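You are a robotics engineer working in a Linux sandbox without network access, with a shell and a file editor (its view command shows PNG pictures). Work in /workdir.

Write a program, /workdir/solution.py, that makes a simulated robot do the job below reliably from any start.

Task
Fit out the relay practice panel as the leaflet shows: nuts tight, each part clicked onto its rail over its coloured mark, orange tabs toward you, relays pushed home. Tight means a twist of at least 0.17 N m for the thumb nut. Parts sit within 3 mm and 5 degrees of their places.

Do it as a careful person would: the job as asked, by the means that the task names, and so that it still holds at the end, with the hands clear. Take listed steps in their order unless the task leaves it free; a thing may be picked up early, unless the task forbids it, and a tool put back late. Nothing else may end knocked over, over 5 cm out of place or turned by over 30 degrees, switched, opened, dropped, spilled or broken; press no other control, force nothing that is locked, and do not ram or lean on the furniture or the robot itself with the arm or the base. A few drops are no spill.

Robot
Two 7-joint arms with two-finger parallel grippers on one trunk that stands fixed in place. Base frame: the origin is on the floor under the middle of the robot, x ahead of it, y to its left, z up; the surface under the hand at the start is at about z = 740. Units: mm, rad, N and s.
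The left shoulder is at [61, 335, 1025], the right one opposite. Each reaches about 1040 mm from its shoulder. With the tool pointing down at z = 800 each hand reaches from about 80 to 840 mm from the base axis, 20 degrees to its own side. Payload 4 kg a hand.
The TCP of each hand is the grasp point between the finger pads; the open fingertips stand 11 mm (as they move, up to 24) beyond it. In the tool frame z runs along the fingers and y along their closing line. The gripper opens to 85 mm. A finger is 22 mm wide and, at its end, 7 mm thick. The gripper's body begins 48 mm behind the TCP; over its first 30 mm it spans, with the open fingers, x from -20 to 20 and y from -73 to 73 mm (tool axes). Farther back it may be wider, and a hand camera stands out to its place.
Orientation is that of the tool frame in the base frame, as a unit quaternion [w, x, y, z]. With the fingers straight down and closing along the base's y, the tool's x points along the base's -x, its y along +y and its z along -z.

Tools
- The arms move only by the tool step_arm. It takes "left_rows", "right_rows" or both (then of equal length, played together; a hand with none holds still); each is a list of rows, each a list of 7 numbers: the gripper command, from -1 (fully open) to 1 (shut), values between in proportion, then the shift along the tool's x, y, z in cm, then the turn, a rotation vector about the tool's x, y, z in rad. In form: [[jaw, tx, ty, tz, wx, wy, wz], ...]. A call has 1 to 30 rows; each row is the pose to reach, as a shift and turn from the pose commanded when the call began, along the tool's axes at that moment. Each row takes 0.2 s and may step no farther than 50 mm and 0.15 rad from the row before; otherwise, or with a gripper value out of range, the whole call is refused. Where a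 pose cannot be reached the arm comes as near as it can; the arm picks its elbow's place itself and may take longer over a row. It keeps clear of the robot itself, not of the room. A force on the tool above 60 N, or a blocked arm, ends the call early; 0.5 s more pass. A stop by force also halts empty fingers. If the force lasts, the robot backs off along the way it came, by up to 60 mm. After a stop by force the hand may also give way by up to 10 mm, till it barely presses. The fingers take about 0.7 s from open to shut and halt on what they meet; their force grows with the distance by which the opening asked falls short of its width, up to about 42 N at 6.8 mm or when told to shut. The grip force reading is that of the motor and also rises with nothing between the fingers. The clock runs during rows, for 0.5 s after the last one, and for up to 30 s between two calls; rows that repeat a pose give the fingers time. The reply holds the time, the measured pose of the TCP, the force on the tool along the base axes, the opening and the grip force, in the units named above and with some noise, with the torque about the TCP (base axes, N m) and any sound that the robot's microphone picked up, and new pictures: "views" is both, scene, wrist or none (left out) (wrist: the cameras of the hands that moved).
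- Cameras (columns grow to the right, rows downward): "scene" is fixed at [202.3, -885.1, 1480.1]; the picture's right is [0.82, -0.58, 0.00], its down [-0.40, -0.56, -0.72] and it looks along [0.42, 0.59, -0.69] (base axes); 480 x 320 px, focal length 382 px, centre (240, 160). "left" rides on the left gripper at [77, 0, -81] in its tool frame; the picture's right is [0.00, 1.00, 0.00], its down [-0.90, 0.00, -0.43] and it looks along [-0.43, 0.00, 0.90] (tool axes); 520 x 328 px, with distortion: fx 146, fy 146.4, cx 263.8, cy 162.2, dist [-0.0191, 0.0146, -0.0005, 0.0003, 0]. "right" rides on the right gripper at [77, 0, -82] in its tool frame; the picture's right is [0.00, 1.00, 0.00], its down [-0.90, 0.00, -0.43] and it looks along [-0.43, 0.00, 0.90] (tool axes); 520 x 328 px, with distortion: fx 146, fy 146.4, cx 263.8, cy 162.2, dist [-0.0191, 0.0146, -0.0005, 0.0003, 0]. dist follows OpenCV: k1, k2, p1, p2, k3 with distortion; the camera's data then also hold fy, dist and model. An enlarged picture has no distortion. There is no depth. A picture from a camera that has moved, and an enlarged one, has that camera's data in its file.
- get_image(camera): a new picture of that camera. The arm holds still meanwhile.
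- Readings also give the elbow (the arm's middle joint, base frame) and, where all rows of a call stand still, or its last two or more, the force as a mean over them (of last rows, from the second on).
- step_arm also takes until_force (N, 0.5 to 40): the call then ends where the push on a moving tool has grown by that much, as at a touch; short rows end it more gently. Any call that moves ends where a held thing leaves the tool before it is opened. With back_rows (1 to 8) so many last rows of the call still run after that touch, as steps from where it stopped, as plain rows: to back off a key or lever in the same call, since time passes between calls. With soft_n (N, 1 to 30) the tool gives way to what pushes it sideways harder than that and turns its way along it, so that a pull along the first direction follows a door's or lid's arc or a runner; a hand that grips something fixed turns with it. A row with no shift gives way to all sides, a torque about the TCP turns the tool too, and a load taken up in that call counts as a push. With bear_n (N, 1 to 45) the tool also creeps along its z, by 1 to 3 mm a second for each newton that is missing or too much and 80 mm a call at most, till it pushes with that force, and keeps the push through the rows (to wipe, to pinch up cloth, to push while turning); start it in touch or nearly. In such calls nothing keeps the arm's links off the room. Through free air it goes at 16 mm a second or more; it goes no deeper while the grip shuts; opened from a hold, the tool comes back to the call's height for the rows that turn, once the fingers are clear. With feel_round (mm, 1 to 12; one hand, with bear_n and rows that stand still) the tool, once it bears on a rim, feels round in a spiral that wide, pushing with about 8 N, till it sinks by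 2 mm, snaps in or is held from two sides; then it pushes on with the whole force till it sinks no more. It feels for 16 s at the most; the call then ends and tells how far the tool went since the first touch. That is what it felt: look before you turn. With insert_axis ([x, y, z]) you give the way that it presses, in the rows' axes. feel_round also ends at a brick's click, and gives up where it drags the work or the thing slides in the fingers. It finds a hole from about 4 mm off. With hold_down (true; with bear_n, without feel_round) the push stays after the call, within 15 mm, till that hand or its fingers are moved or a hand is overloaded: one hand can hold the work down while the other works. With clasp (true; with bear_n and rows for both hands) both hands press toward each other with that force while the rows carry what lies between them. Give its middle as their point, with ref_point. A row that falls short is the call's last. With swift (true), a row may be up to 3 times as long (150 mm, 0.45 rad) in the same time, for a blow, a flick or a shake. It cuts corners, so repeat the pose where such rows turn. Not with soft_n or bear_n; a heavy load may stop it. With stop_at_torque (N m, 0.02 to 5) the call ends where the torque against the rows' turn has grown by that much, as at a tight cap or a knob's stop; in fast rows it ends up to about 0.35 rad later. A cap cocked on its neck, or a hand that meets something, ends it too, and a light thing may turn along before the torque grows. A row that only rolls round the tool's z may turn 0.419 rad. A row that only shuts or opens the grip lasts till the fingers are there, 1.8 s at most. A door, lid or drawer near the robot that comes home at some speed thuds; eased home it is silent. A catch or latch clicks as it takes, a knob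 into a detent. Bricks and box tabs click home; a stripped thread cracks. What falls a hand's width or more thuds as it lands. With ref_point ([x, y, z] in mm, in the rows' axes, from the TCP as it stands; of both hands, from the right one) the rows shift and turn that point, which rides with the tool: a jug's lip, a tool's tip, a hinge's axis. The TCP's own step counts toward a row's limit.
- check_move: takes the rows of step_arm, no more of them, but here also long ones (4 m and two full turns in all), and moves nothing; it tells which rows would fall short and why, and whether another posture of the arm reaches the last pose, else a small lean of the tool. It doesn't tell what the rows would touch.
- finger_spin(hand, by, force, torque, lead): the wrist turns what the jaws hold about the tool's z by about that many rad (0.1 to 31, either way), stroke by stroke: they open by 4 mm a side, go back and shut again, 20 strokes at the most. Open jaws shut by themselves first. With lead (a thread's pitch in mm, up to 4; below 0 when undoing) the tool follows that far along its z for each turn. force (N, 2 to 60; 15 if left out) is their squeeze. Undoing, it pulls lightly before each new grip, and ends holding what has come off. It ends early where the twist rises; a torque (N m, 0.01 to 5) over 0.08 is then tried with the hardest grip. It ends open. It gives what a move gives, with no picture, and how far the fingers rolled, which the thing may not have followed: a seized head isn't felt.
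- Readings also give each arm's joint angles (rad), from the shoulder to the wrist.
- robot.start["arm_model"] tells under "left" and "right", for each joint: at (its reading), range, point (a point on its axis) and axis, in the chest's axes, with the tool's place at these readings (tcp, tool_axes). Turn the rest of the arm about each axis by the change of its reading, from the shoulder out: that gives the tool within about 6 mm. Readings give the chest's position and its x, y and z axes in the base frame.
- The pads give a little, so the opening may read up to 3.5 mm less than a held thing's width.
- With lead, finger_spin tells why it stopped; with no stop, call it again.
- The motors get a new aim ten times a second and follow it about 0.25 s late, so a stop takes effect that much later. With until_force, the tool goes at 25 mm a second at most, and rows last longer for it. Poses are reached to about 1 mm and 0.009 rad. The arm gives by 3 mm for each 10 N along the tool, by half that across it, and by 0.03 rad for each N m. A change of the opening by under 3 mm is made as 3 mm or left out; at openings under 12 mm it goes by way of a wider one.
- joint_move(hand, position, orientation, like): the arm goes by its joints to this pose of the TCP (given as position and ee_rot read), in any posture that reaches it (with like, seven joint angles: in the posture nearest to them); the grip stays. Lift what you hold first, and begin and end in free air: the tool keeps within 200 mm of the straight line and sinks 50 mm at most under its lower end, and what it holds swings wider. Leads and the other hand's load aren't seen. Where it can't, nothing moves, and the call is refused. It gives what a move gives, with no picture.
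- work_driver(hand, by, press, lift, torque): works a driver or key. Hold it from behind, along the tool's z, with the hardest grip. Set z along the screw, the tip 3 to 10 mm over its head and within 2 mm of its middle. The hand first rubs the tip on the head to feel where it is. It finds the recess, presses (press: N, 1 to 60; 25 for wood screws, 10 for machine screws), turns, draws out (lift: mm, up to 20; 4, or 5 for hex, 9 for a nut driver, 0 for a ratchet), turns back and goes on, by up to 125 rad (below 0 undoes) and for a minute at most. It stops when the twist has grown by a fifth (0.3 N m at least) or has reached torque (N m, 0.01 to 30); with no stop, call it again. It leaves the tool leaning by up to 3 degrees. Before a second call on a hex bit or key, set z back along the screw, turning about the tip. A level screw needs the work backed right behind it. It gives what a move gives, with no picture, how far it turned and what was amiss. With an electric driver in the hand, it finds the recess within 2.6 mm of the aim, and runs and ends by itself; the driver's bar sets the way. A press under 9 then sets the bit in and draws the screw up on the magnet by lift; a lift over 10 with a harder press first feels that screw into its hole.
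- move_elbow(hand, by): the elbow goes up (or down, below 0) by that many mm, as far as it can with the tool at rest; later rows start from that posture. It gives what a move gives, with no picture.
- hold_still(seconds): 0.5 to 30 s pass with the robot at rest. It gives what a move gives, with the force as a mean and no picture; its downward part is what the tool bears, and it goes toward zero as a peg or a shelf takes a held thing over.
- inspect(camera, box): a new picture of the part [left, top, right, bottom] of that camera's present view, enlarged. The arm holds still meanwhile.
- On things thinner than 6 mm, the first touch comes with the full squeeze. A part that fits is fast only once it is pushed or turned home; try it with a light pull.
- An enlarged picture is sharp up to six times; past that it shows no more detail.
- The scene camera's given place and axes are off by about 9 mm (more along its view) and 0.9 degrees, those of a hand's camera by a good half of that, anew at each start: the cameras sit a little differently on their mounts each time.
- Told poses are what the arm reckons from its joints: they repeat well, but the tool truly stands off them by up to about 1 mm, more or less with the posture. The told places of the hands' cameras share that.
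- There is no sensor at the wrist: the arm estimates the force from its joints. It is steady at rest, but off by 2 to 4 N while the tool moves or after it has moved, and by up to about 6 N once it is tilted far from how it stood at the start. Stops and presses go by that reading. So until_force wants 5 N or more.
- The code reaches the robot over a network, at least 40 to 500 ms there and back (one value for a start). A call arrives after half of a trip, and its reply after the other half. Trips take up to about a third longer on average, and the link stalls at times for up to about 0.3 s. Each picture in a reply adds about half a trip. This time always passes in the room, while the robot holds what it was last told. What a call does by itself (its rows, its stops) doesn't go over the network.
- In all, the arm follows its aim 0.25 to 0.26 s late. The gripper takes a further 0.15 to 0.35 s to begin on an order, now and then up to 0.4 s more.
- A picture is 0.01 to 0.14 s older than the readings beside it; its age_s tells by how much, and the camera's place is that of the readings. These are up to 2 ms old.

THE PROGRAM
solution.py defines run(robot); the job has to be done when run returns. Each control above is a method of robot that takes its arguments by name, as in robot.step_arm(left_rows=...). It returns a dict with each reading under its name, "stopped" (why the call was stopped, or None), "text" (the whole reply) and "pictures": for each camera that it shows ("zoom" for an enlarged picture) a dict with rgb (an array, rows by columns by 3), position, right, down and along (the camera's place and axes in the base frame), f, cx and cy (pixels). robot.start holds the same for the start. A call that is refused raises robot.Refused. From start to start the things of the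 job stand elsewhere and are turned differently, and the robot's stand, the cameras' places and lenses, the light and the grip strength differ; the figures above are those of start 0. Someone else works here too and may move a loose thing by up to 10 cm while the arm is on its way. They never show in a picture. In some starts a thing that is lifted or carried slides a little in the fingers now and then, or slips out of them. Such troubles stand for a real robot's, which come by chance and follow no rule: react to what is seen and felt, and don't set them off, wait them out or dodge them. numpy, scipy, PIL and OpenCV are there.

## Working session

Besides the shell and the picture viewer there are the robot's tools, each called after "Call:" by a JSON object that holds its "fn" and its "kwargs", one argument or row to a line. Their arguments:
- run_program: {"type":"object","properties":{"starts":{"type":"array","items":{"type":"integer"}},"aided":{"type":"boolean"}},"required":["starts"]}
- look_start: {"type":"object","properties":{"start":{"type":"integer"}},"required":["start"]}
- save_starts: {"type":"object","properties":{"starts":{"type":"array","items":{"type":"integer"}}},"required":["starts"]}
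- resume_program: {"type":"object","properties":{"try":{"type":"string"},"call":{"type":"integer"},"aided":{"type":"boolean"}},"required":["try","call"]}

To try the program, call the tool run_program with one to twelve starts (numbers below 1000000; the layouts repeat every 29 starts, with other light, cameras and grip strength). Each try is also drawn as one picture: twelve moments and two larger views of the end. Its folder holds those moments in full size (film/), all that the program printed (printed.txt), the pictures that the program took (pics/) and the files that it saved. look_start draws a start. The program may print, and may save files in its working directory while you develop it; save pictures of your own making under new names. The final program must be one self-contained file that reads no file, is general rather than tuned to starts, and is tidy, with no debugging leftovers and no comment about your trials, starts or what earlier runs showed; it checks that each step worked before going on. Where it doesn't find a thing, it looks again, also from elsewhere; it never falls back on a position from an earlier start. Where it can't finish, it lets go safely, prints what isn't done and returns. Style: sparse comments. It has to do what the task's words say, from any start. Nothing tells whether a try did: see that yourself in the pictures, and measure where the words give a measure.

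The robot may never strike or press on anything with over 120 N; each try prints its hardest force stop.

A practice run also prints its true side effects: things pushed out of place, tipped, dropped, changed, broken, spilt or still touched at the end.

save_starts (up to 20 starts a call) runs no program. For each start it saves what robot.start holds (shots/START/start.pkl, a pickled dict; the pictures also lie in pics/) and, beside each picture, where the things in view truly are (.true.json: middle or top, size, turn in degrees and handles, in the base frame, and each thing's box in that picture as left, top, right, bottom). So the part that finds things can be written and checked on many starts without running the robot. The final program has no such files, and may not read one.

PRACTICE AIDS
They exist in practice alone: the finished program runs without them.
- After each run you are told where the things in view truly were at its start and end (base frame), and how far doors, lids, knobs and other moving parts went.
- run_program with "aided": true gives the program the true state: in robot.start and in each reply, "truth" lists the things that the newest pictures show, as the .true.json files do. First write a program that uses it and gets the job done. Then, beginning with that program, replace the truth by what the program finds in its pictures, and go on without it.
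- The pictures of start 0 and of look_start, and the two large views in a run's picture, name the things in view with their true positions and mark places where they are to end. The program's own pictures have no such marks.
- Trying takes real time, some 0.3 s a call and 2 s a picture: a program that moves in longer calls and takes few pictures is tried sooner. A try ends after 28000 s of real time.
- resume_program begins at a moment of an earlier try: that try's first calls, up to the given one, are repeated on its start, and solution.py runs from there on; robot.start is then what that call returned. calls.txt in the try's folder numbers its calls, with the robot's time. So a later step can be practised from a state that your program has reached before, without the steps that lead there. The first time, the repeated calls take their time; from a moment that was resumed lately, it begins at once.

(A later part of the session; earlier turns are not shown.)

```bash
cd /workdir && cat src/e_survey.py src/d_kinds.py
```

```text
# ---------------------------------------------------------------- finding things

CELL = 2.0
MAP_CORNER = np.array([150.0, -860.0])
MAP = MAP_CORNER + CELL * np.dstack(np.mgrid[:460, :860])


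def wood_tint(views):
    return np.median(np.vstack([tint(view.rgb[::6, ::6]).reshape(-1, 3) for view in views]), axis=0)


def disc(radius):
    return cv2.getStructuringElement(cv2.MORPH_ELLIPSE, (2 * int(radius / CELL) + 1,) * 2)


def footprint(items, margin=0.0):
    mask = np.zeros(MAP.shape[:2], np.uint8)
    for shape, frame in items:
        for solid in shape.solids:
            cells = (apply(frame, solid)[:, :2] - MAP_CORNER)[:, ::-1] / CELL
            cv2.fillConvexPoly(mask, cv2.convexHull(cells.round().astype(np.int32)), 1)
    return cv2.dilate(mask, disc(margin)) > 0


def depth_in(mask):
    return CELL * cv2.distanceTransform(mask.astype(np.uint8), cv2.DIST_L2, cv2.DIST_MASK_PRECISE)


def clutter_map(views, known=()):
    """For each cell of the table, the share of pictures that show no bare wood there; nan if none shows it."""
    cells = np.dstack([MAP, np.full(MAP.shape[:2], TABLE + 6)])
    seen, odd = np.zeros((2, *MAP.shape[:2]))
    for view in views:
        hidden = cv2.dilate(sum(view.outline(*blocker) for blocker in view.blockers[:2]), np.ones((25, 25)))
        for body in known:
            hidden |= cv2.dilate(view.outline(*body), np.ones((19, 19) if body[0] is LEAFLET else (7, 7)))
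        pixels = np.clip(view.project(cells), -9, 9999)
        shown = view.covers(pixels) & (sample(hidden, pixels) == 0)
        seen += shown
        odd += shown * sample(view.odd, pixels)
    return odd / np.where(seen > 0, seen, np.nan)


def largest_patch(mask):
    labels, count = ndimage.label(mask)
    if not count:
        raise Trouble("the table is not in view")
    return labels == 1 + np.bincount(labels.ravel())[1:].argmax()


def table_top(clutter):
    """The cells of the table: unlike the tiled floor it has long runs of one colour."""
    top = np.ones(clutter.shape, bool)
    for axis, kernel in ((1, (3, 101)), (0, (101, 3))):
        runs = cv2.morphologyEx((clutter < 0.3).astype(np.uint8), cv2.MORPH_OPEN, np.ones(kernel), borderValue=0)
        span = np.nonzero((largest_patch(clutter < 0.3) & (runs > 0)).any(axis))[0]
        index = np.indices(top.shape)[1 - axis]
        top &= (index >= span[0]) & (index <= span[-1])
    return top


def find_leaflet(mask):
    """The pose of the leaflet's foot: the longest side of the largest patch that faces the robot."""
    patch = largest_patch(cv2.morphologyEx(mask.astype(np.uint8), cv2.MORPH_OPEN, disc(28)))
    hull = ConvexHull(MAP[patch])
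    ends = hull.points[hull.simplices]
    outward = hull.equations[(np.linalg.norm(ends[:, 0] - ends[:, 1], axis=1) * -hull.equations[:, 0]).argmax()]
    along = np.array([outward[1], -outward[0]])
    foot = hull.points[hull.points @ outward[:2] + outward[2] > -20] @ along
    middle = along * (foot.min() + foot.max()) / 2 - outward[:2] * outward[2]
    return shift(*middle, TABLE) @ turn(z=np.arctan2(-outward[1], -outward[0]))


def best_views(views, point, radius, count=2):
    """The pictures that show the surroundings of a point most steeply."""
    rim = ring(radius, 0, n=12) + point

    def merit(view):
        return view.shows(rim).mean() + 0.3 * unit(view.camera[:3, 3] - point)[2]

    return sorted((view for view in views if view.shows(point[None])[0]), key=merit, reverse=True)[:count]


def colour_match(kind, colour, slack=1.0):
    return np.exp(-0.5 * np.sum(((colour - kind.colour) / (slack * kind.colour_spread)) ** 2))


def likeness(kind, frame, views, known=()):
    """How well edges, colour and a bare rim bear out that this thing lies here. Glare only ever brightens."""
    colours, rims = [], []
    for view in views:
        mask = view.outline(kind.shape, frame)
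        beyond = cv2.distanceTransform(1 - mask, cv2.DIST_L2, 3) / view.scale(frame[:3, 3])
        rim = (beyond > 5) & (beyond < 10)
        rims.append(0.3 if known else view.odd[rim].sum() / max(rim.sum(), 1))
        colours.append(view.colour(mask))
    darkest = min(colours, key=lambda colour: colour[2])
    return edge_score(kind.shape, frame, views) * (0.3 + 0.7 * colour_match(kind, darkest)) * (1 - 0.5 * np.mean(rims))


def likeliest(things):
    return max(filter(None, things), key=lambda thing: thing.likeness, default=None)


def identify(kinds, place, views, level=TABLE, radius=25):
    """The likeliest thing near a place, or None. The usual ways to lie are tried first."""
    best = None
    for usual in (True, False):
        fits = {}
        for kind in kinds:
            if kind.shape not in fits:
                trials = [frame for rest in (kind.rests if usual else kind.tumbles) for view in views[:2] for frame in
                          match(kind.shape, all_headings(kind.shape, rest, place, level), view, radius)]
                trials.sort(key=lambda frame: -edge_score(kind.shape, frame, views, 1.5))
                fits[kind.shape] = [fit(kind.shape, frame, views)[0] for frame in trials[:6]]
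            best = likeliest([best] + [Thing(kind, f, likeness(kind, f, views), views) for f in fits[kind.shape]])
        if best and best.likeness > 0.42:
            break
    if best and best.likeness > 0.18:
        best.orient(views)
        return best
    return None


def fallen_rails(place, views):
    """Poses for a rail that lies about level, either way up. Its slots repeat, so it is also slid along."""
    steps = [shift(x=x) for x in range(-30, 31, 5)] + [shift(0, y, z) for y in (-4, 0, 4) for z in (-6, 0, 6)]
    for rest in (UPRIGHT, OVERTURNED):
        trials = [frame for level in TABLE + np.arange(4, 45, 8) for view in views[:2]
                  for frame in match(RAIL, all_headings(RAIL, rest, place, level, 120), view, 70, keep=2)]
        trials.sort(key=lambda frame: -edge_score(RAIL, frame, views, 2))
        frame, score = best_of(fit(RAIL, trial, views, (20, 20, 20, 0.05, 0.05, 0.05), reach=4) for trial in trials[:8])
        for _ in range(2):
            frame, score = best_of(fit(RAIL, frame @ step, views, FREE, reach=2.5) for step in steps)
        if score > 0.5:
            yield frame


def fallen_parts(shape, place, views, count=150):
    """Poses for a small part that may lie in any way at all. A nut is tried at each slant of its axis."""
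    slants = [turn(x=np.arccos(1 - 2 * k / count)) @ turn(z=2.4 * k) for k in range(count + 1)]
    slants = [slant for slant in slants if np.ptp(apply(slant, shape.corners)[:, 2]) < 80]
    groups = [[turn(y=angle)] for angle in np.linspace(0, PI, 13)] if shape is NUT else [slants]
    for group, view in itertools.product(groups, views[:2]):
        frames = [frame for slant in group for frame in
                  all_headings(shape, slant, place, place[2] + lowest([(shape, slant @ pose(-shape.middle))]))]
        for frame in match(shape, frames, view, 14 + shape.radius / 4, keep=16 // len(groups), finest=1.7):
            ray = unit(apply(frame, shape.middle) - view.camera[:3, 3])
            frame = max((pose(d * ray) @ frame for d in range(-20, 21, 4)),
                        key=lambda f: edge_score(shape, f, views, 2))
            for reach in (4, 2.5):
                frame = fit(shape, frame, views, FREE, reach=reach)[0]
            yield frame @ turn(z=np.arctan2(-frame[2, 1], -frame[2, 0])) if shape is NUT else frame


def find_tumbled(kind, place, views, known, patch=None):
    """A thing that has fallen on the known things near a place, or None. patch: its pixels in the last picture."""
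    shape, things = kind.shape, []
    for frame in fallen_rails(place, views) if shape is RAIL else fallen_parts(shape, place, views):
        if not clashes(shape, frame, known) and lowest([(shape, frame)]) > TABLE - 3:
            if patch is None:
                merit = likeness(kind, frame, views, known)
            else:
                outline = views[-1].outline(shape, frame)
                merit = edge_score(shape, frame, views) * outline[patch[:, 1], patch[:, 0]].sum() / (outline.sum() + 1)
            # A nut's plain top suits a picture of its underside nearly as well.
            things.append(Thing(kind, frame, merit * (1 - 0.08 * frame[2, 2] * (shape is NUT)), views))
    best = likeliest(things)
    if best and best.likeness > 0.25:
        best.orient(views)
        return best
    return None


def changed_patches(before, now, shape, frame, added=()):
    """The pixels of each patch on a thing that differs between two pictures from one place, the most striking first."""
    pixels = np.dstack(np.indices(now.rgb.shape[:2])[::-1])
    earlier = before.project(now.ground(pixels, frame[2, 3]))
    old, new = (cv2.GaussianBlur(tint(rgb), (0, 0), 1) for rgb in exposed_alike(sample(before.rgb, earlier), now.rgb))
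    beyond = new - np.clip(new, cv2.erode(old, None), cv2.dilate(old, None))
    change = np.linalg.norm(beyond * (2, 2, 1), axis=2) * cv2.erode(np.uint8(before.covers(earlier)), np.ones((7, 7)))
    for body in added:
        change *= cv2.dilate(now.outline(*body), np.ones((9, 9))) == 0
    within = now.outline(shape, frame) | now.outline(shape, shift(z=25) @ frame)
    changed = cv2.GaussianBlur(np.minimum(change, 0.25), (0, 0), 2.5) > 0.08
    labels, count = ndimage.label(changed & (cv2.dilate(within, np.ones((41, 41))) > 0))
    patches = [patch for patch in (labels == k + 1 for k in range(count)) if within[patch].sum() > 120]
    return [pixels[patch] for patch in sorted(patches, key=lambda patch: -(change * within)[patch].sum())]


def locate_patch(pixels, view, others):
    """Where a patch of one picture is, from the level at which the other pictures agree with it."""
    def disagreement(points):
        return sum(abs(tint(sample(other.rgb, other.project(points))) - tints).mean(0) @ (2, 2, 1) for other in others)

    pixels = pixels[::1 + len(pixels) // 2000]
    tints = tint(sample(view.rgb, pixels))
    return min((view.ground(pixels, z) for z in TABLE + np.arange(6, 110, 3)), key=disagreement).mean(0)


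def kinds_by_colour(kinds, body, views):
    colours = [view.colour(view.outline(*body)) for view in views]
    return [kind for kind in kinds if max(colour_match(kind, colour, 2) for colour in colours) > 0.3]


def find_bars(choices, count, mask, views):
    """Up to count long things in a mask. choices: their kinds, each with the level that it may lie on."""
    around = CELL * np.dstack(np.mgrid[-56:57, -56:57])
    bars = [(abs(around @ rotation(a * Z)[:2, :2]) < (110, 13)).all(2) for a in np.arange(0, PI, PI / 24)]
    found, tried = [], np.zeros(mask.shape, bool)
    for _ in range(count + 6):
        rest = (mask & ~footprint([thing.body for thing in found], 17)).astype(np.float32)
        cover = functools.reduce(np.maximum, (cv2.filter2D(rest, -1, bar / bar.sum()) for bar in bars))
        cover = cv2.GaussianBlur(cover, (0, 0), 2) * ~tried
        if len(found) == count or cover.max() < 0.4:
            break
        place = np.r_[MAP[np.unravel_index(cover.argmax(), cover.shape)], TABLE + REST_TOP]
        tried |= np.linalg.norm(MAP - place[:2], axis=2) < 20
        near = best_views(views, place, 120, 3)
        thing = near and likeliest(identify([kind], place, near, level, 45) for kind, level in choices)
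        if thing and edge_score(*thing.body, near) > 0.27 and room([thing.body], [t.body for t in found]) > 0:
            across = [shift(y=y) @ turn(z=a) for y in (0, -4, 4, -9, 9) for a in (0, -0.03, 0.03)]
            for steps in (across, [shift(x=x) for x in range(-50, 51, 5)]) * 2:
                thing.frame = best_of(fit(thing.shape, thing.frame @ step, near) for step in steps)[0]
            found.append(thing)
    return found


def next_patch(mask):
    """The middle of the leftmost patch that could be a part, as a round body; or None."""
    depth = depth_in(mask)
    peaks = (depth >= 6) & (depth == cv2.dilate(depth, np.ones((25, 25))))
    if not peaks.any():
        return None
    best = MAP[peaks][:, 1].argmax()
    return Shape([cylinder(min(depth[peaks][best], 30), -10, 10)], pitch=8), shift(*MAP[peaks][best], TABLE + 10)


def is_gone(thing, views):
    """Whether the pictures show that a thing no longer lies as it did."""
    views = [view for view in best_views(views, thing.middle, thing.shape.radius)
             if view.shows(apply(thing.frame, thing.shape.skin)).mean() > 0.7]
    if not views or (here := fit(*thing.body, views, reach=2)[1]) > 0.5:
        return False
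    trials = match(thing.shape, all_headings(*thing.body, thing.middle, lowest([thing.body])), views[0], 22)
    frame, score = best_of(fit(thing.shape, trial, views) for trial in trials)
    if thing.shape.distance(apply(inv(thing.frame) @ frame, thing.shape.corners)).max() < 4:
        return max(here, score) < 0.18
    return here < 0.18 or score > 1.25 * here + 0.05


# ---------------------------------------------------------------- kinds of parts

UPRIGHT, ON_SIDE, ON_END, OVERTURNED = np.eye(4), turn(y=PI / 2), turn(x=PI / 2), turn(y=PI)
HALF_TURN = [np.eye(4), turn(z=PI)]
TILTS = (0, 0.25, -0.25, 0.5, -0.5, 0.75, -0.75)


@dataclasses.dataclass(eq=False)
class Grip:
    tool: np.ndarray
    width: float
    cost: float


def pinch(closing, approach, tip, width, cost=0.0, corner=11):
    """Tool poses in a part's frame, both ways round and tilted, with the fingers' corners no deeper than tip."""
    grips = []
    for flip, tilt in itertools.product(HALF_TURN, TILTS):
        straight = pose(tip - 6 * approach, np.c_[np.cross(closing, approach), closing, approach]) @ flip
        deeper = (6 - corner * abs(np.sin(tilt))) / np.cos(tilt)
        grips.append(Grip(straight @ turn(y=tilt) @ shift(z=deeper - finger_reach(width)), width, cost + 4 * abs(tilt)))
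    return grips


def side_pinch(closing, across, depth, z, width, cost=0.0):
    return [grip for way in (across, -across) for grip in pinch(closing, way, way * depth + z * Z, width, cost)]


@functools.lru_cache(None)
def nips(shape):
    """Shallow grips all round a part, for when it lies where its usual grips have no room."""
    if shape is NUT:
        ways = [(closing, way) for closing in ring(1, 0, n=8)[:4] for way in (Z, -Z)] + [(Y, X)]
        return [grip for closing, way, z, width in [(*pair, 13.2, 23) for pair in ways] + [(Z, X, 9, 18)]
                for depth, side in itertools.product((4.5, 1.5), (0, -6, 6))
                for grip in pinch(closing, way, z * Z + depth * way + side * np.cross(way, closing), width,
                                  4 - depth / 2 + abs(side) / 8, corner=3)]
    if shape is RAIL:
        return [grip for x in (-105, -70, 70, 105)
                for grip in pinch(Y, -Z, (x, 0, 3), 35, abs(x) / 20) + pinch(Y, Z, (x, 0, 5), 27, abs(x) / 20)]
    cores = {BLOCK: [(0, slab(6, 25, FOOT, 42)), (1, slab(6, 25, 0, 33.8))],
             BREAKER: [(0, slab(8.75, 40, FOOT, 49.6)), (0, slab(8.75, 22.3, 49.6, 67.8)),
                       (1, slab(8.75, 22.3, 59, 67.8)), (2, box(-8.75, 8.75, 5, 6, FOOT, 67.8))],
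             EARTH_BAR: [(0, slab(7.9, 28.2, FOOT, 25.3)), (1, slab(7.9, 28.2, 0, 25.3))]}
    for base, half in ((NARROW_BASE, 11.25), (WIDE_BASE, 14.6)):
        cores[base] = [(0, slab(half, 33, FOOT, 26.8)), (2, slab(half, 6, FOOT, SOCKET))]
    end_to_end = slab(3, 3, -PIN_LENGTH, shape.corners[:, 2].max())  # slim, so that a pad covers several pins
    relay = [(0, shape.solids[0]), (1, shape.solids[0]), (2, end_to_end)]
    grips = []
    for axis, core in cores.get(shape, relay):
        middle, size, closing = core.mean(0), np.ptp(core, axis=0), np.eye(3)[axis]
        pad = spots(np.arange(-10.5, 11), [0], finger_reach(size[axis]) - np.arange(0.5, 20))
        for way in (sign * np.roll(closing, k) for k in (1, 2) for sign in (1, -1)):
            across = np.cross(way, closing)
            for side in (0, -1, 1):
                tip = middle + way * (7.5 - size / 2) + side * across * np.maximum(size / 2 - 2, 0)
                grips += [grip for grip in pinch(closing, way, tip, size[axis], 3 + abs(side) + axis)
                          if (abs(apply(grip.tool, pad) - middle) < size / 2).all(1).sum() > 15]
    return grips


def patch_cue(points, weights, bias):
    """Evidence from -1 to 1 that some points of a part have a telling tint."""
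    def cue(shape, frame, view):
        seen = points[view.shows_on(shape, frame, points)]
        if not len(seen):
            return 0.0
        tints = tint(sample(view.rgb, view.project(apply(frame, seen)))) - view.wood
        return np.clip(tints @ weights + bias, -1, 1).sum() / (len(seen) + 1)
    return cue


def pin_cue(shape, frame, view):
    """Evidence from -1 to 1 that a relay's uneven pin rows run as its pose says."""
    def faintest_pin(x, rows, zs):
        ys = np.arange(-1, 1.1, 0.25)[:, None, None] + rows[:, None] + (-1.1, 0, 1.1)
        tints = tint(sample(view.rgb, view.project(apply(frame, spots([x], ys.ravel(), zs))))) * (2, 2, 1)
        ridges = (-0.5, 1, -0.5) @ tints.reshape(*ys.shape, len(zs), 3).mean(3)
        return max(0, (ridges * unit(ridges.sum(1, keepdims=True))).sum(2).min(1).max())

    evidence = 0.0
    for x in (-PIN_X, PIN_X):
        zs = np.arange(0.75 - PIN_LENGTH, -1, 0.5)
        zs = zs[view.shows_on(shape, frame, spots([x], [0], zs))]
        if len(zs) > 2:
            right, mirrored = faintest_pin(x, PIN_ROWS, zs), faintest_pin(x, -PIN_ROWS, zs)
            evidence += 0.5 * (right - mirrored) / (right + mirrored + 0.03)
    broadside = abs(unit(apply(inv(frame), view.camera[:3, 3]))[0])
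    return evidence * min(1, 3 * broadside)


def window_cue(shape, frame, view):
    """Evidence from 0 to 3 that the two dark windows in a relay's cover are where its pose says."""
    if not view.shows_on(shape, frame, WINDOWS).all():
        return 0.0
    label = (WINDOWS.mean(0) + spots(range(-46, 47), range(-11, 12), [0]) / 4).reshape(-1, 23, 3)
    light = sample(view.rgb, view.project(apply(frame, label))).mean(2, np.float32)
    pattern = (abs(abs(label) - WINDOWS[1]) > (1.1, 0.85, 1)).any(2).astype(np.float32)
    light, pattern = (image - cv2.blur(image, (15, 17)) for image in (light, pattern))
    agreement = cv2.matchTemplate(light, pattern[12:-12, 4:-4], cv2.TM_CCOEFF_NORMED).max()
    return np.clip(10 * agreement - 4.5, 0, 3)


def spots(xs, ys, zs):
    return np.array(list(itertools.product(xs, ys, zs)), float)


DARK = (0, 0, -2.5), -1.6
TAB_CUE = patch_cue(np.vstack([spots((-3.5, 3.5), (-38.5, -40.5), (1.2, 3.6)), spots((-2, 2), (-42,), (1.2, 3.6)),
                               spots((-5, 5), (-38.5, -39.5, -40.5), (2.4,))]), (2, -2, 0), -1.1)


class Kind:
    """twins: turns that leave a part the same; guises: turns that only its cues tell apart."""

    def __init__(self, shape, colour, spread, rests, grips, twins=HALF_TURN[:1], guises=HALF_TURN[:1], cues=()):
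        self.shape, self.colour, self.colour_spread = shape, np.array(colour), np.array(spread)
        self.rests, self.tumbles = rests
        self.grips, self.twins, self.guises, self.cues = grips, twins, guises, cues


def block_kind(colour, spread):
    grips = (pinch(Y, -Z, (6.5, 0, 22.5), 50) + pinch(Y, -Z, (-6.5, 0, 22.5), 50) + side_pinch(Y, X, 4, 7.5, 50)
             + side_pinch(Z, X, 4, 26.8, 38.2, 1) + side_pinch(X, Y, -10, 8, 12, 1) + pinch(X, Z, 20 * Z, 12, 1))
    return Kind(BLOCK, colour, spread, ([ON_SIDE, UPRIGHT], [ON_END, OVERTURNED]), grips, twins=HALF_TURN)


def base_kind(shape, colour, spread):
    width = np.ptp(shape.corners[:, 0])
    grips = (pinch(X, -Z, 13 * Z, width) + pinch(Y, -Z, 18.5 * Z, 52, 1.5) + pinch(X, Z, 20 * Z, width)
             + side_pinch(Y, X, 6, 30.3, 52) + side_pinch(Z, X, 6, 18.25, 21.1, 1))
    return Kind(shape, colour, spread, ([ON_SIDE, UPRIGHT], [OVERTURNED]), grips, guises=HALF_TURN, cues=[TAB_CUE])


def relay_kind(shape, colour, spread, end_cue):
    thick, wide, high = np.ptp(shape.solids[0], axis=0)
    top = shape.corners[:, 2].max()
    grips = (pinch(Y, -Z, 19.5 * Z, wide) + pinch(X, -Z, 19.5 * Z, thick, 1.5) + pinch(Y, Z, 12 * Z, wide)
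             + side_pinch(Y, X, 5, 4, wide) + side_pinch(X, Y, 2, 4, thick)
             + side_pinch(Z, X, 7, (top - PIN_LENGTH) / 2, top + PIN_LENGTH, 6))
    guises = HALF_TURN + [shift(z=high) @ turn(x=PI), shift(z=high) @ turn(y=PI)]
    rests = [rest @ guise for rest in (ON_SIDE, ON_END) for guise in HALF_TURN], [OVERTURNED, UPRIGHT]
    cues = [end_cue, pin_cue] + [window_cue] * (shape is not TIMER)
    return Kind(shape, colour, spread, rests, grips, guises=guises, cues=cues)


KINDS = {
    "rail": Kind(RAIL, (-0.1, 0.15, -0.3), (0.2, 0.3, 2), ([UPRIGHT], [OVERTURNED]),
                 [grip for x in (0, -35, 35) for grip in pinch(Y, -Z, (x, 0, 1), 35, abs(x) / 25)]
                 + pinch(Y, Z, (35, 0, 5), 27, 1) + pinch(Y, Z, (35, 0, 12), 35), twins=HALF_TURN),
    "thumb nut": Kind(NUT, (0.15, -0.6, -0.65), (0.2, 0.35, 0.9), ([UPRIGHT, OVERTURNED], [ON_SIDE, turn(y=1.08)]),
                      [grip for way in ring(1, 0, n=12)[:6] for grip in pinch(way, -Z, 8.5 * Z, 23, corner=3)
                       + pinch(way, Z, 5.5 * Z, 14, corner=6.5)]
                      + [grip for grip in side_pinch(Y, X, 4, -5.5, 14) if -0.3 < grip.tool[2, 2] < 0.1],
                      twins=[turn(z=a) for a in np.arange(4) * PI / 2]),
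    "circuit breaker": Kind(BREAKER, (-0.12, 0.2, 0.1), (0.12, 0.15, 0.45), ([UPRIGHT, ON_SIDE], []),
                            pinch(X, -Z, 42 * Z, 17.5) + pinch(Y, -Z, 53 * Z, 44.6, 1.5)
                            + side_pinch(Y, X, 6, 63, 44.6),
                            guises=HALF_TURN, cues=[patch_cue(spots((-4, 0, 4), (14, 16), (67.8,)), (3, 0, 0), -0.7),
                                                    patch_cue(spots((-5.8, 0, 5.8), (-13, -11), (73, 76.5)), *DARK)]),
    "earth bar": Kind(EARTH_BAR, (-0.82, -0.39, -0.25), (0.45, 0.3, 0.6), ([ON_SIDE, UPRIGHT], []),
                      pinch(X, -Z, 13 * Z, 16) + pinch(Y, -Z, 13 * Z, 56, 1.5) + side_pinch(Y, X, 5.5, 13, 56)
                      + side_pinch(Z, X, 5.5, 22.7, 30, 1), twins=HALF_TURN),
    "red block": block_kind((0.9, 0.13, -0.9), (0.5, 0.3, 0.8)),
    "grey block": block_kind((-0.15, 0.24, -0.17), (0.12, 0.15, 0.5)),
    "blue block": block_kind((-0.63, 0.75, -0.45), (0.35, 0.35, 0.6)),
    "narrow black base": base_kind(NARROW_BASE, (-0.06, 0.11, -1.3), (0.15, 0.2, 0.5)),
    "blue base": base_kind(NARROW_BASE, (-0.58, 0.72, -0.48), (0.35, 0.35, 0.6)),
    "wide black base": base_kind(WIDE_BASE, (-0.06, 0.11, -1.3), (0.15, 0.2, 0.5)),
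    "grey base": base_kind(WIDE_BASE, (-0.13, 0.22, -0.3), (0.15, 0.2, 0.35)),
    "clear relay": relay_kind(CLEAR_RELAY, (-0.04, 0.09, -0.48), (0.15, 0.2, 0.6), patch_cue(
        np.vstack([spots((-10.3, 0, 10.3), (-11, -3, 2.5, 11), (0, 3)), spots((-5, 5), (-13.25, 13.25), (3,))]),
        *DARK)),
    "amber relay": relay_kind(AMBER_RELAY, (0.3, -0.55, -0.62), (0.2, 0.35, 0.6),
                              patch_cue(spots((-9, -2, 2, 9), (-11, -3, 2.5, 11), (0,)), (-2, 2, -1), -0.2)),
    "timer": relay_kind(TIMER, (-0.085, 0.075, 0.25), (0.1, 0.15, 0.4), patch_cue(
        np.vstack([spots((-8.2, -4, 0, 4, 8.2), (-4,), (48, 50.6)), spots((0,), (-12.2, 4.2), (48,))]), *DARK)),
}
CHANNEL_KIND = Kind(CHANNEL, (0.3, 0.35, -0.35), (0.2, 0.2, 0.6), ([UPRIGHT], []), [])

Step = collections.namedtuple("Step", "name kind seat")
ON_RAIL = STRIP + 7.5 - FOOT
SOCKET_Y = -47.3
RELAYS = {"narrow black base": "clear relay", "blue base": "clear relay",
          "wide black base": "amber relay", "grey base": "timer"}
STEPS = [Step(name, KINDS[name], shift(*place)) for name, *place in
         [("rail", 0, y, STRIP) for y in (RAIL_Y, -RAIL_Y)]
         + [("thumb nut", *stud, STRIP + 1) for stud in STUDS]
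         + [(name, *mark[:2], ON_RAIL) for name, marks in MARKS.items() for mark in marks]
         + [(name, MARKS[base][0][0], SOCKET_Y, ON_RAIL + SOCKET) for base, name in RELAYS.items()]]


class Thing:
    """A part, where it is, and what the pictures so far say for each of its guises."""

    def __init__(self, kind, frame, likeness=0.0, views=()):
        self.kind, self.shape, self.frame = kind, kind.shape, frame
        self.likeness, self.views = likeness, views
        self.votes = np.zeros(len(kind.guises))
        self.refused = self.in_doubt = False
        self.moves = 0

    @property
    def body(self):
        return self.shape, self.frame

    @property
    def middle(self):
        return apply(self.frame, self.shape.middle)

    def orient(self, views):
        """Turns the pose the way round that the cues favour; tells whether that changed it."""
        for view, cue in itertools.product(views, self.kind.cues):
            self.votes += view.scale(self.middle) * np.array([cue(self.shape, self.frame @ guise, view)
                                                              for guise in self.kind.guises])
        best = int(self.votes.argmax())
        self.frame = self.frame @ self.kind.guises[best]
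        self.votes = self.votes[np.arange(len(self.votes)) ^ best]
        return best != 0

    def refuse(self):
        """Notes that the part would not go home. A relay is first tried the other way round."""
        self.in_doubt = self.refused or pin_cue not in self.kind.cues
        self.refused = True
        if not self.in_doubt:
            self.votes[1] = self.votes[0] + 30
```

```bash
cd /workdir && cat ed.py && cat q7.py && cat mk.sh && cat src/d_arm.py | sed -n 90,219p
```

```text
def sub(p,a,b):
    p='/workdir/src/'+p+'.py'; s=open(p).read(); assert s.count(a)==1,(p,a,s.count(a)); open(p,'w').write(s.replace(a,b))
def cut(p,a,b,new):
    p='/workdir/src/'+p+'.py'; s=open(p).read(); i=s.index(a); j=s.index(b,i) if b else len(s); open(p,'w').write(s[:i]+new+s[j:])
from cl import *
c=Clean('043_start127'); b=c.b; cal,_=pickle.load(open('runs/cal127.pkl','rb'))
for a,(e,w) in zip(b.arms,cal): a.mount_error=e; a.wood=w
b.fitted=[Thing(s.kind,s.seat) for s in STEPS[:16]]; st=STEPS[16]; kind=st.kind; ims=[]
for nn,two in ((1124,(1126,1128)),(1290,(1292,1295))):
    before,now=c.view(966,'right',30),c.view(nn,'right',0); views=[c.view(n,'right',0) for n in two]
    was,seen=(track_plate(assembly(*b.fitted),v,shift(577,-4,760)) for v in (before,now)); b.plate=seen; before=before.carried(seen@inv(was))
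    ps=changed_patches(before,now,PLATE,seen); print([len(p) for p in ps])
    place=locate_patch(ps[0],now,views)-7*Z; print(place,apply(seen@st.seat,kind.shape.middle))
    vs=views+[now]
    def merit(f):
        o=now.outline(kind.shape,f); return edge_score(kind.shape,f,vs),o[ps[0][:,1],ps[0][:,0]].sum()/(o.sum()+1),clashes(kind.shape,f,b.obstacles())
    for f in sorted(fallen_parts(kind.shape,place,vs),key=lambda f:-merit(f)[0])[:4]: print('  ',offset(seen@st.seat,f),np.array(merit(f)))
    for g in HALF_TURN:
        for z in (0,4,8):
            f=fit(kind.shape,seen@st.seat@shift(z=z)@g,vs,FREE)[0]; print('  seat',z,offset(seen@st.seat@g,f),np.array(merit(f)))
    t=Thing(kind,f); print(t.orient(vs),t.votes)
    im=draw(now,[(kind.shape,f)]); im[ps[0][:,1],ps[0][:,0],2]=255
    ims+=[draw(v,[(kind.shape,f)]) for v in views]+[im]
grid(ims)
#!/bin/bash
cd /workdir; cat src/[a-h]_*.py "$@" > solution.py; python3 -m py_compile solution.py
        self.wood = np.zeros(3)
        self.home = shift(400, self.side * 450, 1030) @ turn(z=self.side * 1.5) @ DOWN
        self.load = self.grip = None
        self.clicked = False

    @property
    def held(self):
        return self.tool @ inv(self.grip.tool)

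    def bodies(self, tool):
        """The hand at a pose, with what it holds."""
        held = [(self.load.shape, tool @ inv(self.grip.tool))] if self.load else []
        return hand(max(self.gap, self.asked), tool) + held

    def reaches(self, tool):
        return self.side * tool[1, 3] > -260 and self.chain.solve(tool) is not None

    def eased(self, tool, pivot=None):
        """A tool pose, leant just enough to lie within the arm's length."""
        pivot = tool[:3, 3] if pivot is None else pivot
        axis = unit(np.cross(pivot - self.chain.shoulder, Z))
        leant = (pose(pivot, rotation(axis * lean)) @ pose(-pivot) @ tool for lean in np.arange(0, 1, 0.02))
        return next(filter(self.chain.spans, leant), tool)

    def route(self, target, joints, curve, detour):
        """Rows to a target, turning as the joints would. curve: 0 is a straight line, 1 the joints' own arc."""
        ends = ((self.joints, self.aim), (joints, target))
        errors = [offset(self.chain.forward(angles)[0], tool) for angles, tool in ends]
        rows = [self.aim, self.aim]
        for k in np.linspace(0, 1, 241):
            turned = self.chain.forward(mix(self.joints, joints, k))[0] @ nudge(mix(*errors, k))
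            place = mix(mix(self.aim, target, k), turned, curve)[:3, 3] + min(1, 5 * k, 5 - 5 * k) * np.array(detour)
            row = self.chain.drawn_in(pose(place, turned[:3, :3]))
            if (np.array(apart(rows[-2], row)) < (46, 0.14)).all():
                rows.pop()
            rows.append(row)
        return rows[1:]

    def read(self, reply):
        w, x, y, z = reply[self.name + "_ee_rot"]
        self.tool = pose(reply[self.name + "_position"], Rotation.from_quat([x, y, z, w]).as_matrix())
        self.joints = np.array(reply[self.name + "_joint angles"])
        self.force = np.array(reply[self.name + "_wrist_force"])
        self.gap = reply[self.name + "_finger_gap"]

    def call(self, control, **arguments):
        try:
            reply = getattr(self.robot, control)(**arguments)
        except self.robot.Refused as refusal:
            raise Trouble(f"{control} was refused: {refusal}") from refusal
        if self.name + "_position" in reply:
            self.read(reply)
        self.clicked |= any(sound in reply["text"] for sound in ("snap", "click"))
        return reply

    def rest(self, seconds=0.5):
        return self.call("hold_still", seconds=seconds)

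    def play(self, poses, **options):
        jaw = 1 - 2 * self.asked / OPEN
        for first in range(0, len(poses), 30):
            batch = poses[first:first + 30]
            rows = [floats([jaw, *offset(self.aim, p) / (10, 10, 10, 1, 1, 1)]) for p in batch]
            reply = self.call("step_arm", **{self.name + "_rows": rows}, **options)
            short = "out of reach" in reply["text"]
            self.aim = self.tool if reply["stopped"] or short else batch[-1]
            if short and apart(self.tool, batch[-1])[0] > 3 and not reply["stopped"]:
                raise Trouble(f"the {self.name} arm fell short")
            if reply["stopped"]:
                break
        return reply

    def move(self, poses):
        """Plays rows that should meet nothing."""
        reply = self.play(poses)
        if reply["stopped"]:
            raise Trouble(f"the {self.name} arm stopped: {reply['stopped']}")
        return reply

    def line(self, target, speed):
        six = offset(self.aim, target)
        n = int(max(np.linalg.norm(six[:3]) / (0.2 * speed), np.linalg.norm(six[3:]) / 0.12)) + 1
        return [self.aim @ nudge(six * (k + 1) / n) for k in range(n)]

    def glide(self, target, speed=100.0):
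        return self.move(self.line(target, speed))

    def feel(self, target, force=9.0):
        """Creeps toward a pose, aiming off by as much as the arm now lags; tells whether it touched something."""
        return bool(self.play(self.line(target @ inv(self.tool) @ self.aim, 20), until_force=force)["stopped"])

    def approach(self, *targets):
        """Creeps through poses where nothing should be touched."""
        for target in targets:
            if self.feel(target) and apart(self.tool, target)[0] > 2:
                raise Trouble(f"the {self.name} hand met something")

    def rise(self, by):
        return self.move([self.eased(row) for row in self.line(shift(z=by) @ self.aim, 90)])

    def swing(self, target):
        x, y, z, w = Rotation.from_matrix(target[:3, :3]).as_quat()
        reply = self.call("joint_move", hand=self.name, position=floats(target[:3, 3]),
                          orientation=floats((w, x, y, z)), like=floats(self.chain.solve(target)))
        self.aim = self.tool if reply["stopped"] else target
        return reply

    def set_gap(self, gap):
        self.asked = float(np.clip(gap, 0, OPEN))
        return self.play([self.aim] * 2)

    def look(self, point, radius, blockers=()):
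        """An enlarged picture that shows radius mm around a point."""
        local = apply(inv(self.tool @ self.mount @ self.mount_error), point)
        depth = max(local[2], 30)
        size = np.array(self.lens["rgb"].shape[1::-1])
        high = np.clip(self.lens["f"] * radius * np.linalg.norm(local) / depth ** 2, size[1] / 12, size[1] / 2.1)
        half = size / size[1] * high
        middle = np.clip(self.lens["f"] * local[:2] / depth + (self.lens["cx"], self.lens["cy"]), half, size - half)
        reply = self.call("inspect", camera=self.name, box=floats([*(middle - half), *(middle + half)]))
        picture = reply["pictures"]["zoom"]
        told = told_pose(picture)
        self.tool = told @ inv(self.mount)
        return View(picture, told @ self.mount_error, self.tool, [*hand(self.gap, self.tool)[:2], *blockers], self.wood)

    def viewpoint(self, point, distance, yaw, lean=0.0):
        """The tool pose, leaning forward by lean, that sees a point well clear of the fingers."""
        axes = turn(z=self.side * yaw) @ turn(y=-lean) @ DOWN
        sight = distance * np.array([0, -np.sin(0.3), np.cos(0.3)])
        return self.eased(pose(point - apply(axes @ self.mount, sight)) @ axes, np.array(point, float))
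```

```bash
cd /workdir && cat src/g_plan.py
```

```text
# ---------------------------------------------------------------- planning

Hold = collections.namedtuple("Hold", "cost arm grip frame room")  # frame: the pose of the part
HAND_OVER, SET_ASIDE = 3.0, 12.0  # costs, on the scale of the grips' costs
HOVER = 95.0
BACK_OFF = shift(z=-60)
HANDLES = [Grip(shift(x, y, STRIP) @ grip.tool, grip.width, abs(x) / 200)
           for x in (0, -106, 106) for y in (RAIL_Y, -RAIL_Y)
           for grip in KINDS["rail"].grips if grip.cost == 0 and grip.tool[2, 2] < 0]


def cheapest(holds):
    return min(filter(None, holds), key=lambda hold: hold.cost, default=None)


@functools.lru_cache(None)
def go_together(a, b):
    """Whether two hands can have these grips on one part at once."""
    if a.tool[:3, 2] @ b.tool[:3, 2] > 0.1:
        return False
    return all(room(hand(a.width + open_a, a.tool @ shift(z=-back_a)),
                    hand(b.width + open_b, b.tool @ shift(z=-back_b))) > 2
               for open_a, back_a, open_b, back_b in ((0, 0, 0, 0), (12, 0, 14, 0), (12, 15, 0, 0), (0, 0, 14, 15)))


class Planner(Bench):
    """Chooses hands, grips and ways."""

    def __init__(self, robot):
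        super().__init__(robot)
        self.setbacks = collections.Counter()

    def hold(self, arm, grip, frame, obstacles, tilt=0.85):
        """A hold on a part at a pose, if the hand gets there and has room to open."""
        tool = frame @ grip.tool
        if -tool[2, 2] < np.cos(tilt) or lowest(hand(grip.width, tool)) < TABLE + 1:
            return None
        if not arm.chain.spans(shift(z=55) @ tool) or not arm.reaches(tool):
            return None
        free = room(hand(grip.width + 9, tool) + hand(grip.width, tool)[:1], obstacles)
        free = min(free, room(hand(grip.width + 20, shift(z=40) @ tool), self.fixtures[:1]))
        stretch = arm.chain.stretch(tool)
        cost = grip.cost + self.setbacks[arm, grip] + 0.4 * max(0, 6 - free) + 0.02 * max(0, stretch - 670)
        if free > 0.7 and arm.reaches(arm.eased(shift(z=HOVER) @ tool)):
            return Hold(cost, arm, grip, frame, free)
        return None

    def free_spots(self, near, radius, without=None, count=5):
        """Places on the table, well within reach, with room around them."""
        free = np.minimum(depth_in(~footprint(self.obstacles(without))), depth_in(self.top) - 45)
        merit = np.minimum(free, radius + 35) - 0.08 * np.linalg.norm(MAP - near[:2], axis=2)
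        merit -= 0.3 * abs(self.inward(MAP)).max(2)
        merit[(free < radius) | (abs(MAP - (500, 0)) > (190, 450)).any(2)] = -np.inf
        spots = []
        while len(spots) < count and merit.max() > -np.inf:
            spots.append(MAP[np.unravel_index(merit.argmax(), merit.shape)])
            merit[np.linalg.norm(MAP - spots[-1], axis=2) < 70] = -np.inf
        return spots

    def meeting(self, giver, given, taken, shape, spots):
        """A pose of a part in the air at which one hand can give it to the other."""
        taker = self.other(giver)
        across = unit(given.tool[:3, 2] - taken.tool[:3, 2]) * taker.side
        lined_up = pose(axes=Rotation.align_vectors([Y], [across])[0].as_matrix()) @ pose(-shape.middle)
        turns = [turn(z=yaw) @ turn(y=roll) @ lined_up for yaw in (0, -0.5, 0.5) for roll in np.arange(16) * PI / 8]

        def ease(frame):
            a, b = (frame @ given.tool)[:3], (frame @ taken.tool)[:3]
            return (a + b)[:, 2] @ (0.3, 0, -1) + abs(a - b)[1, 2] + 0.2 * (a + b)[2, 0]

        turns, obstacles = sorted(turns, key=ease)[:-9:-1], self.obstacles(giver.load)
        for spot, turned in itertools.product(spots, turns):
            for height in (115, 190):
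                frame = shift(*spot, TABLE + height) @ turned
                bodies = hand(given.width + 12, frame @ given.tool) + hand(taken.width + 14, frame @ taken.tool)
                if lowest(bodies) < TABLE + 30 or room(bodies + [(shape, frame)], obstacles) < 25:
                    continue
                if all(arm.reaches(frame @ grip.tool @ back) for back in (BACK_OFF, np.eye(4))
                       for arm, grip in ((taker, taken), (giver, given))):
                    return frame
                break
        return None

    def ways(self, step, near):
        """Gives a function that tells the next hold, with the whole cost, from a grip on a part to its seat."""
        obstacles = self.obstacles()
        spots = self.free_spots(np.array([480, 0.5 * near[1]]), 15, count=3) + [(470, 0)]

        @functools.lru_cache(None)
        def way_on(arm, grip, hand_overs=2):
            if not hand_overs:
                return cheapest(self.hold(arm, grip, self.plate @ step.seat @ twin, obstacles, 0.56)
                                for twin in step.kind.twins)
            best = way_on(arm, grip, hand_overs - 1)
            limit = best.cost if best else SET_ASIDE
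            if limit < hand_overs * HAND_OVER + 0.5:
                return best
            grips = [g for g in step.kind.grips if hand_overs == 1 or g.cost < 1.5 and go_together(grip, g)]
            onward = [(hold.cost + HAND_OVER + self.setbacks[self.other(arm), taken], taken) for taken in grips
                      if (hold := way_on(self.other(arm), taken, hand_overs - 1))]
            for cost, taken in sorted(onward, key=lambda item: item[0] + 0.1 * item[1].cost):
                if cost < limit and go_together(grip, taken):
                    frame = self.meeting(arm, grip, taken, step.kind.shape, spots)
                    if frame is not None:
                        return Hold(cost, self.other(arm), taken, frame, 0)
            return best

        return way_on

    def picks(self, thing):
        """The holds on a part where it lies. As a last resort the fingers come askew and turn it as they shut."""
        obstacles = self.obstacles(thing)
        twists = (0, 0.35, 0.7, 1.05) if thing.shape is NUT else (0, 0.18, 0.35)
        for twist, grips in itertools.product(twists, (thing.kind.grips, nips(thing.shape))):
            frames = [pose(thing.middle) @ turn(z=a) @ pose(-thing.middle) @ thing.frame for a in {twist, -twist}]
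            holds = [self.hold(*choice, obstacles) for choice in itertools.product(self.arms, grips, frames)]
            if any(holds):
                return sorted(filter(None, holds), key=lambda hold: hold.cost)
        return []

    def best_pick(self, thing, way_on):
        holds = self.picks(thing)[:16]
        best = holds[0]._replace(cost=holds[0].cost + SET_ASIDE) if holds else None
        for hand_overs, hold in itertools.product(range(3), holds):
            if hold.cost + hand_overs * HAND_OVER < best.cost and (onward := way_on(hold.arm, hold.grip, hand_overs)):
                best = cheapest([best, hold._replace(cost=hold.cost + onward.cost)])
        return best

    def lay_down(self, arm, way_on, rests):
        """Where to put down what a hand holds, if possible so that it can go on from there."""
        kind, obstacles, best = arm.load.kind, self.obstacles(), None
        rests = [(rest, TABLE + max(0, 2 + lowest([(kind.shape, rest)]) - lowest(hand(arm.gap, rest @ arm.grip.tool))))
                 for rest in rests if (rest @ arm.grip.tool)[2, 2] < -0.6]
        for spot in self.free_spots(np.array([460, 0.4 * arm.tool[1, 3]]), min(kind.shape.radius, 30) + 8, count=14):
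            frames = [frame for rest, level in rests for frame in all_headings(kind.shape, rest, spot, level, 8)
                      if clearance(kind.shape, frame, obstacles) > 8]
            hold = cheapest(self.hold(arm, arm.grip, frame, obstacles, 0.95) for frame in frames)
            if hold:
                again = way_on and self.best_pick(Thing(kind, hold.frame), way_on)
                best = cheapest([best, hold._replace(cost=again.cost if again else SET_ASIDE)])
                if best.cost < SET_ASIDE or not way_on:
                    break
        return best

    def slide_path(self, end_cost):
        """Poses through which the plate can slide, round what is in the way, to where end_cost is least."""
        def grid(half):
            return 4.0 * np.dstack(np.mgrid[-half:half + 1, -half:half + 1])

        def overlaps(mask, margin):
            local = sample(mask.astype(np.float32), (grid(85) + self.plate[:2, 3] - MAP_CORNER)[..., ::-1] / CELL)
            shapes = ((abs(grid(44) @ rotation(a * Z)[:2, :2]) < (125 + margin, 100 + margin)).all(2) for a in angles)
            return np.array([cv2.filter2D(local, -1, np.float32(s))[45:-45, 45:-45] for s in shapes]).round(2)

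        angles = wrap(np.arange(72) * PI / 36)
        places = grid(40) + self.plate[:2, 3]
        blocked = footprint(self.fixtures + [thing.body for thing in self.loose])
        blocked |= (depth_in(~self.top) > 45) | (MAP[..., 0] < 195)
        toll = 1 + 0.2 * overlaps(blocked, 10) + 4 * overlaps(blocked, 3) + 0.004 * overlaps(~self.top, 0)
        ahead = np.float32([end_cost(places, a) for a in angles]) + overlaps(~self.top, 5) + 3 * toll
        for _ in range(160):
            beside = ndimage.minimum_filter(ahead, footprint=ndimage.generate_binary_structure(3, 1), mode="nearest")
            beside[[0, -1]] = np.minimum(beside[[0, -1]], ahead[[-1, 0]])
            ahead = np.minimum(ahead, beside + toll)
        cells = [np.array([round(heading(self.plate) * 36 / PI), 40, 40])]
        while True:
            near = np.clip(cells[-1] + np.int_([0 * X, X, -X, Y, -Y, Z, -Z]), (-999, 0, 0), (999, 80, 80))
            best = ahead[near[:, 0] % 72, near[:, 1], near[:, 2]].argmin()
            if best == 0:
                break
            cells.append(near[best])
        cells = np.array([(heading(self.plate) * 36 / PI, 40, 40)] * 2 + cells[1:] + cells[-1:] * 2)
        return [shift(*self.plate[:2, 3] + 4 * (xy - 40), self.plate[2, 3]) @ turn(z=k * PI / 36)
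                for k, xy in ((row[0], row[1:]) for row in ndimage.uniform_filter1d(cells, 3, axis=0))]

    def stroke(self, path):
        """The hand, and the grip on a rail, that take the plate farthest along a path."""
        options = []
        obstacles = self.fixtures + [thing.body for thing in self.loose]
        on_plate = [body for body in self.panel() if body[0] is not RAIL]
        for arm, handle in itertools.product(self.arms, HANDLES):
            joints = arm.chain.solve(self.plate @ handle.tool)
            if joints is None or room(hand(46, self.plate @ handle.tool), on_plate) < 1.5:
                continue
            tools = []
            for tool in (frame @ handle.tool for frame in path):
                last, joints = joints, arm.chain.solve(tool)
                if joints is None or abs(joints - last)[6] > 1 or room(hand(46, tool), obstacles) < 5:
                    break
                tools.append(tool)
            options.append(((len(tools) - handle.cost) / (1 + self.setbacks[arm, handle]), arm, handle, tools))
        if not any(option[3] for option in options):
            raise Trouble("no hand can take hold of the plate")
        return max(options, key=lambda option: option[0])[1:]
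```

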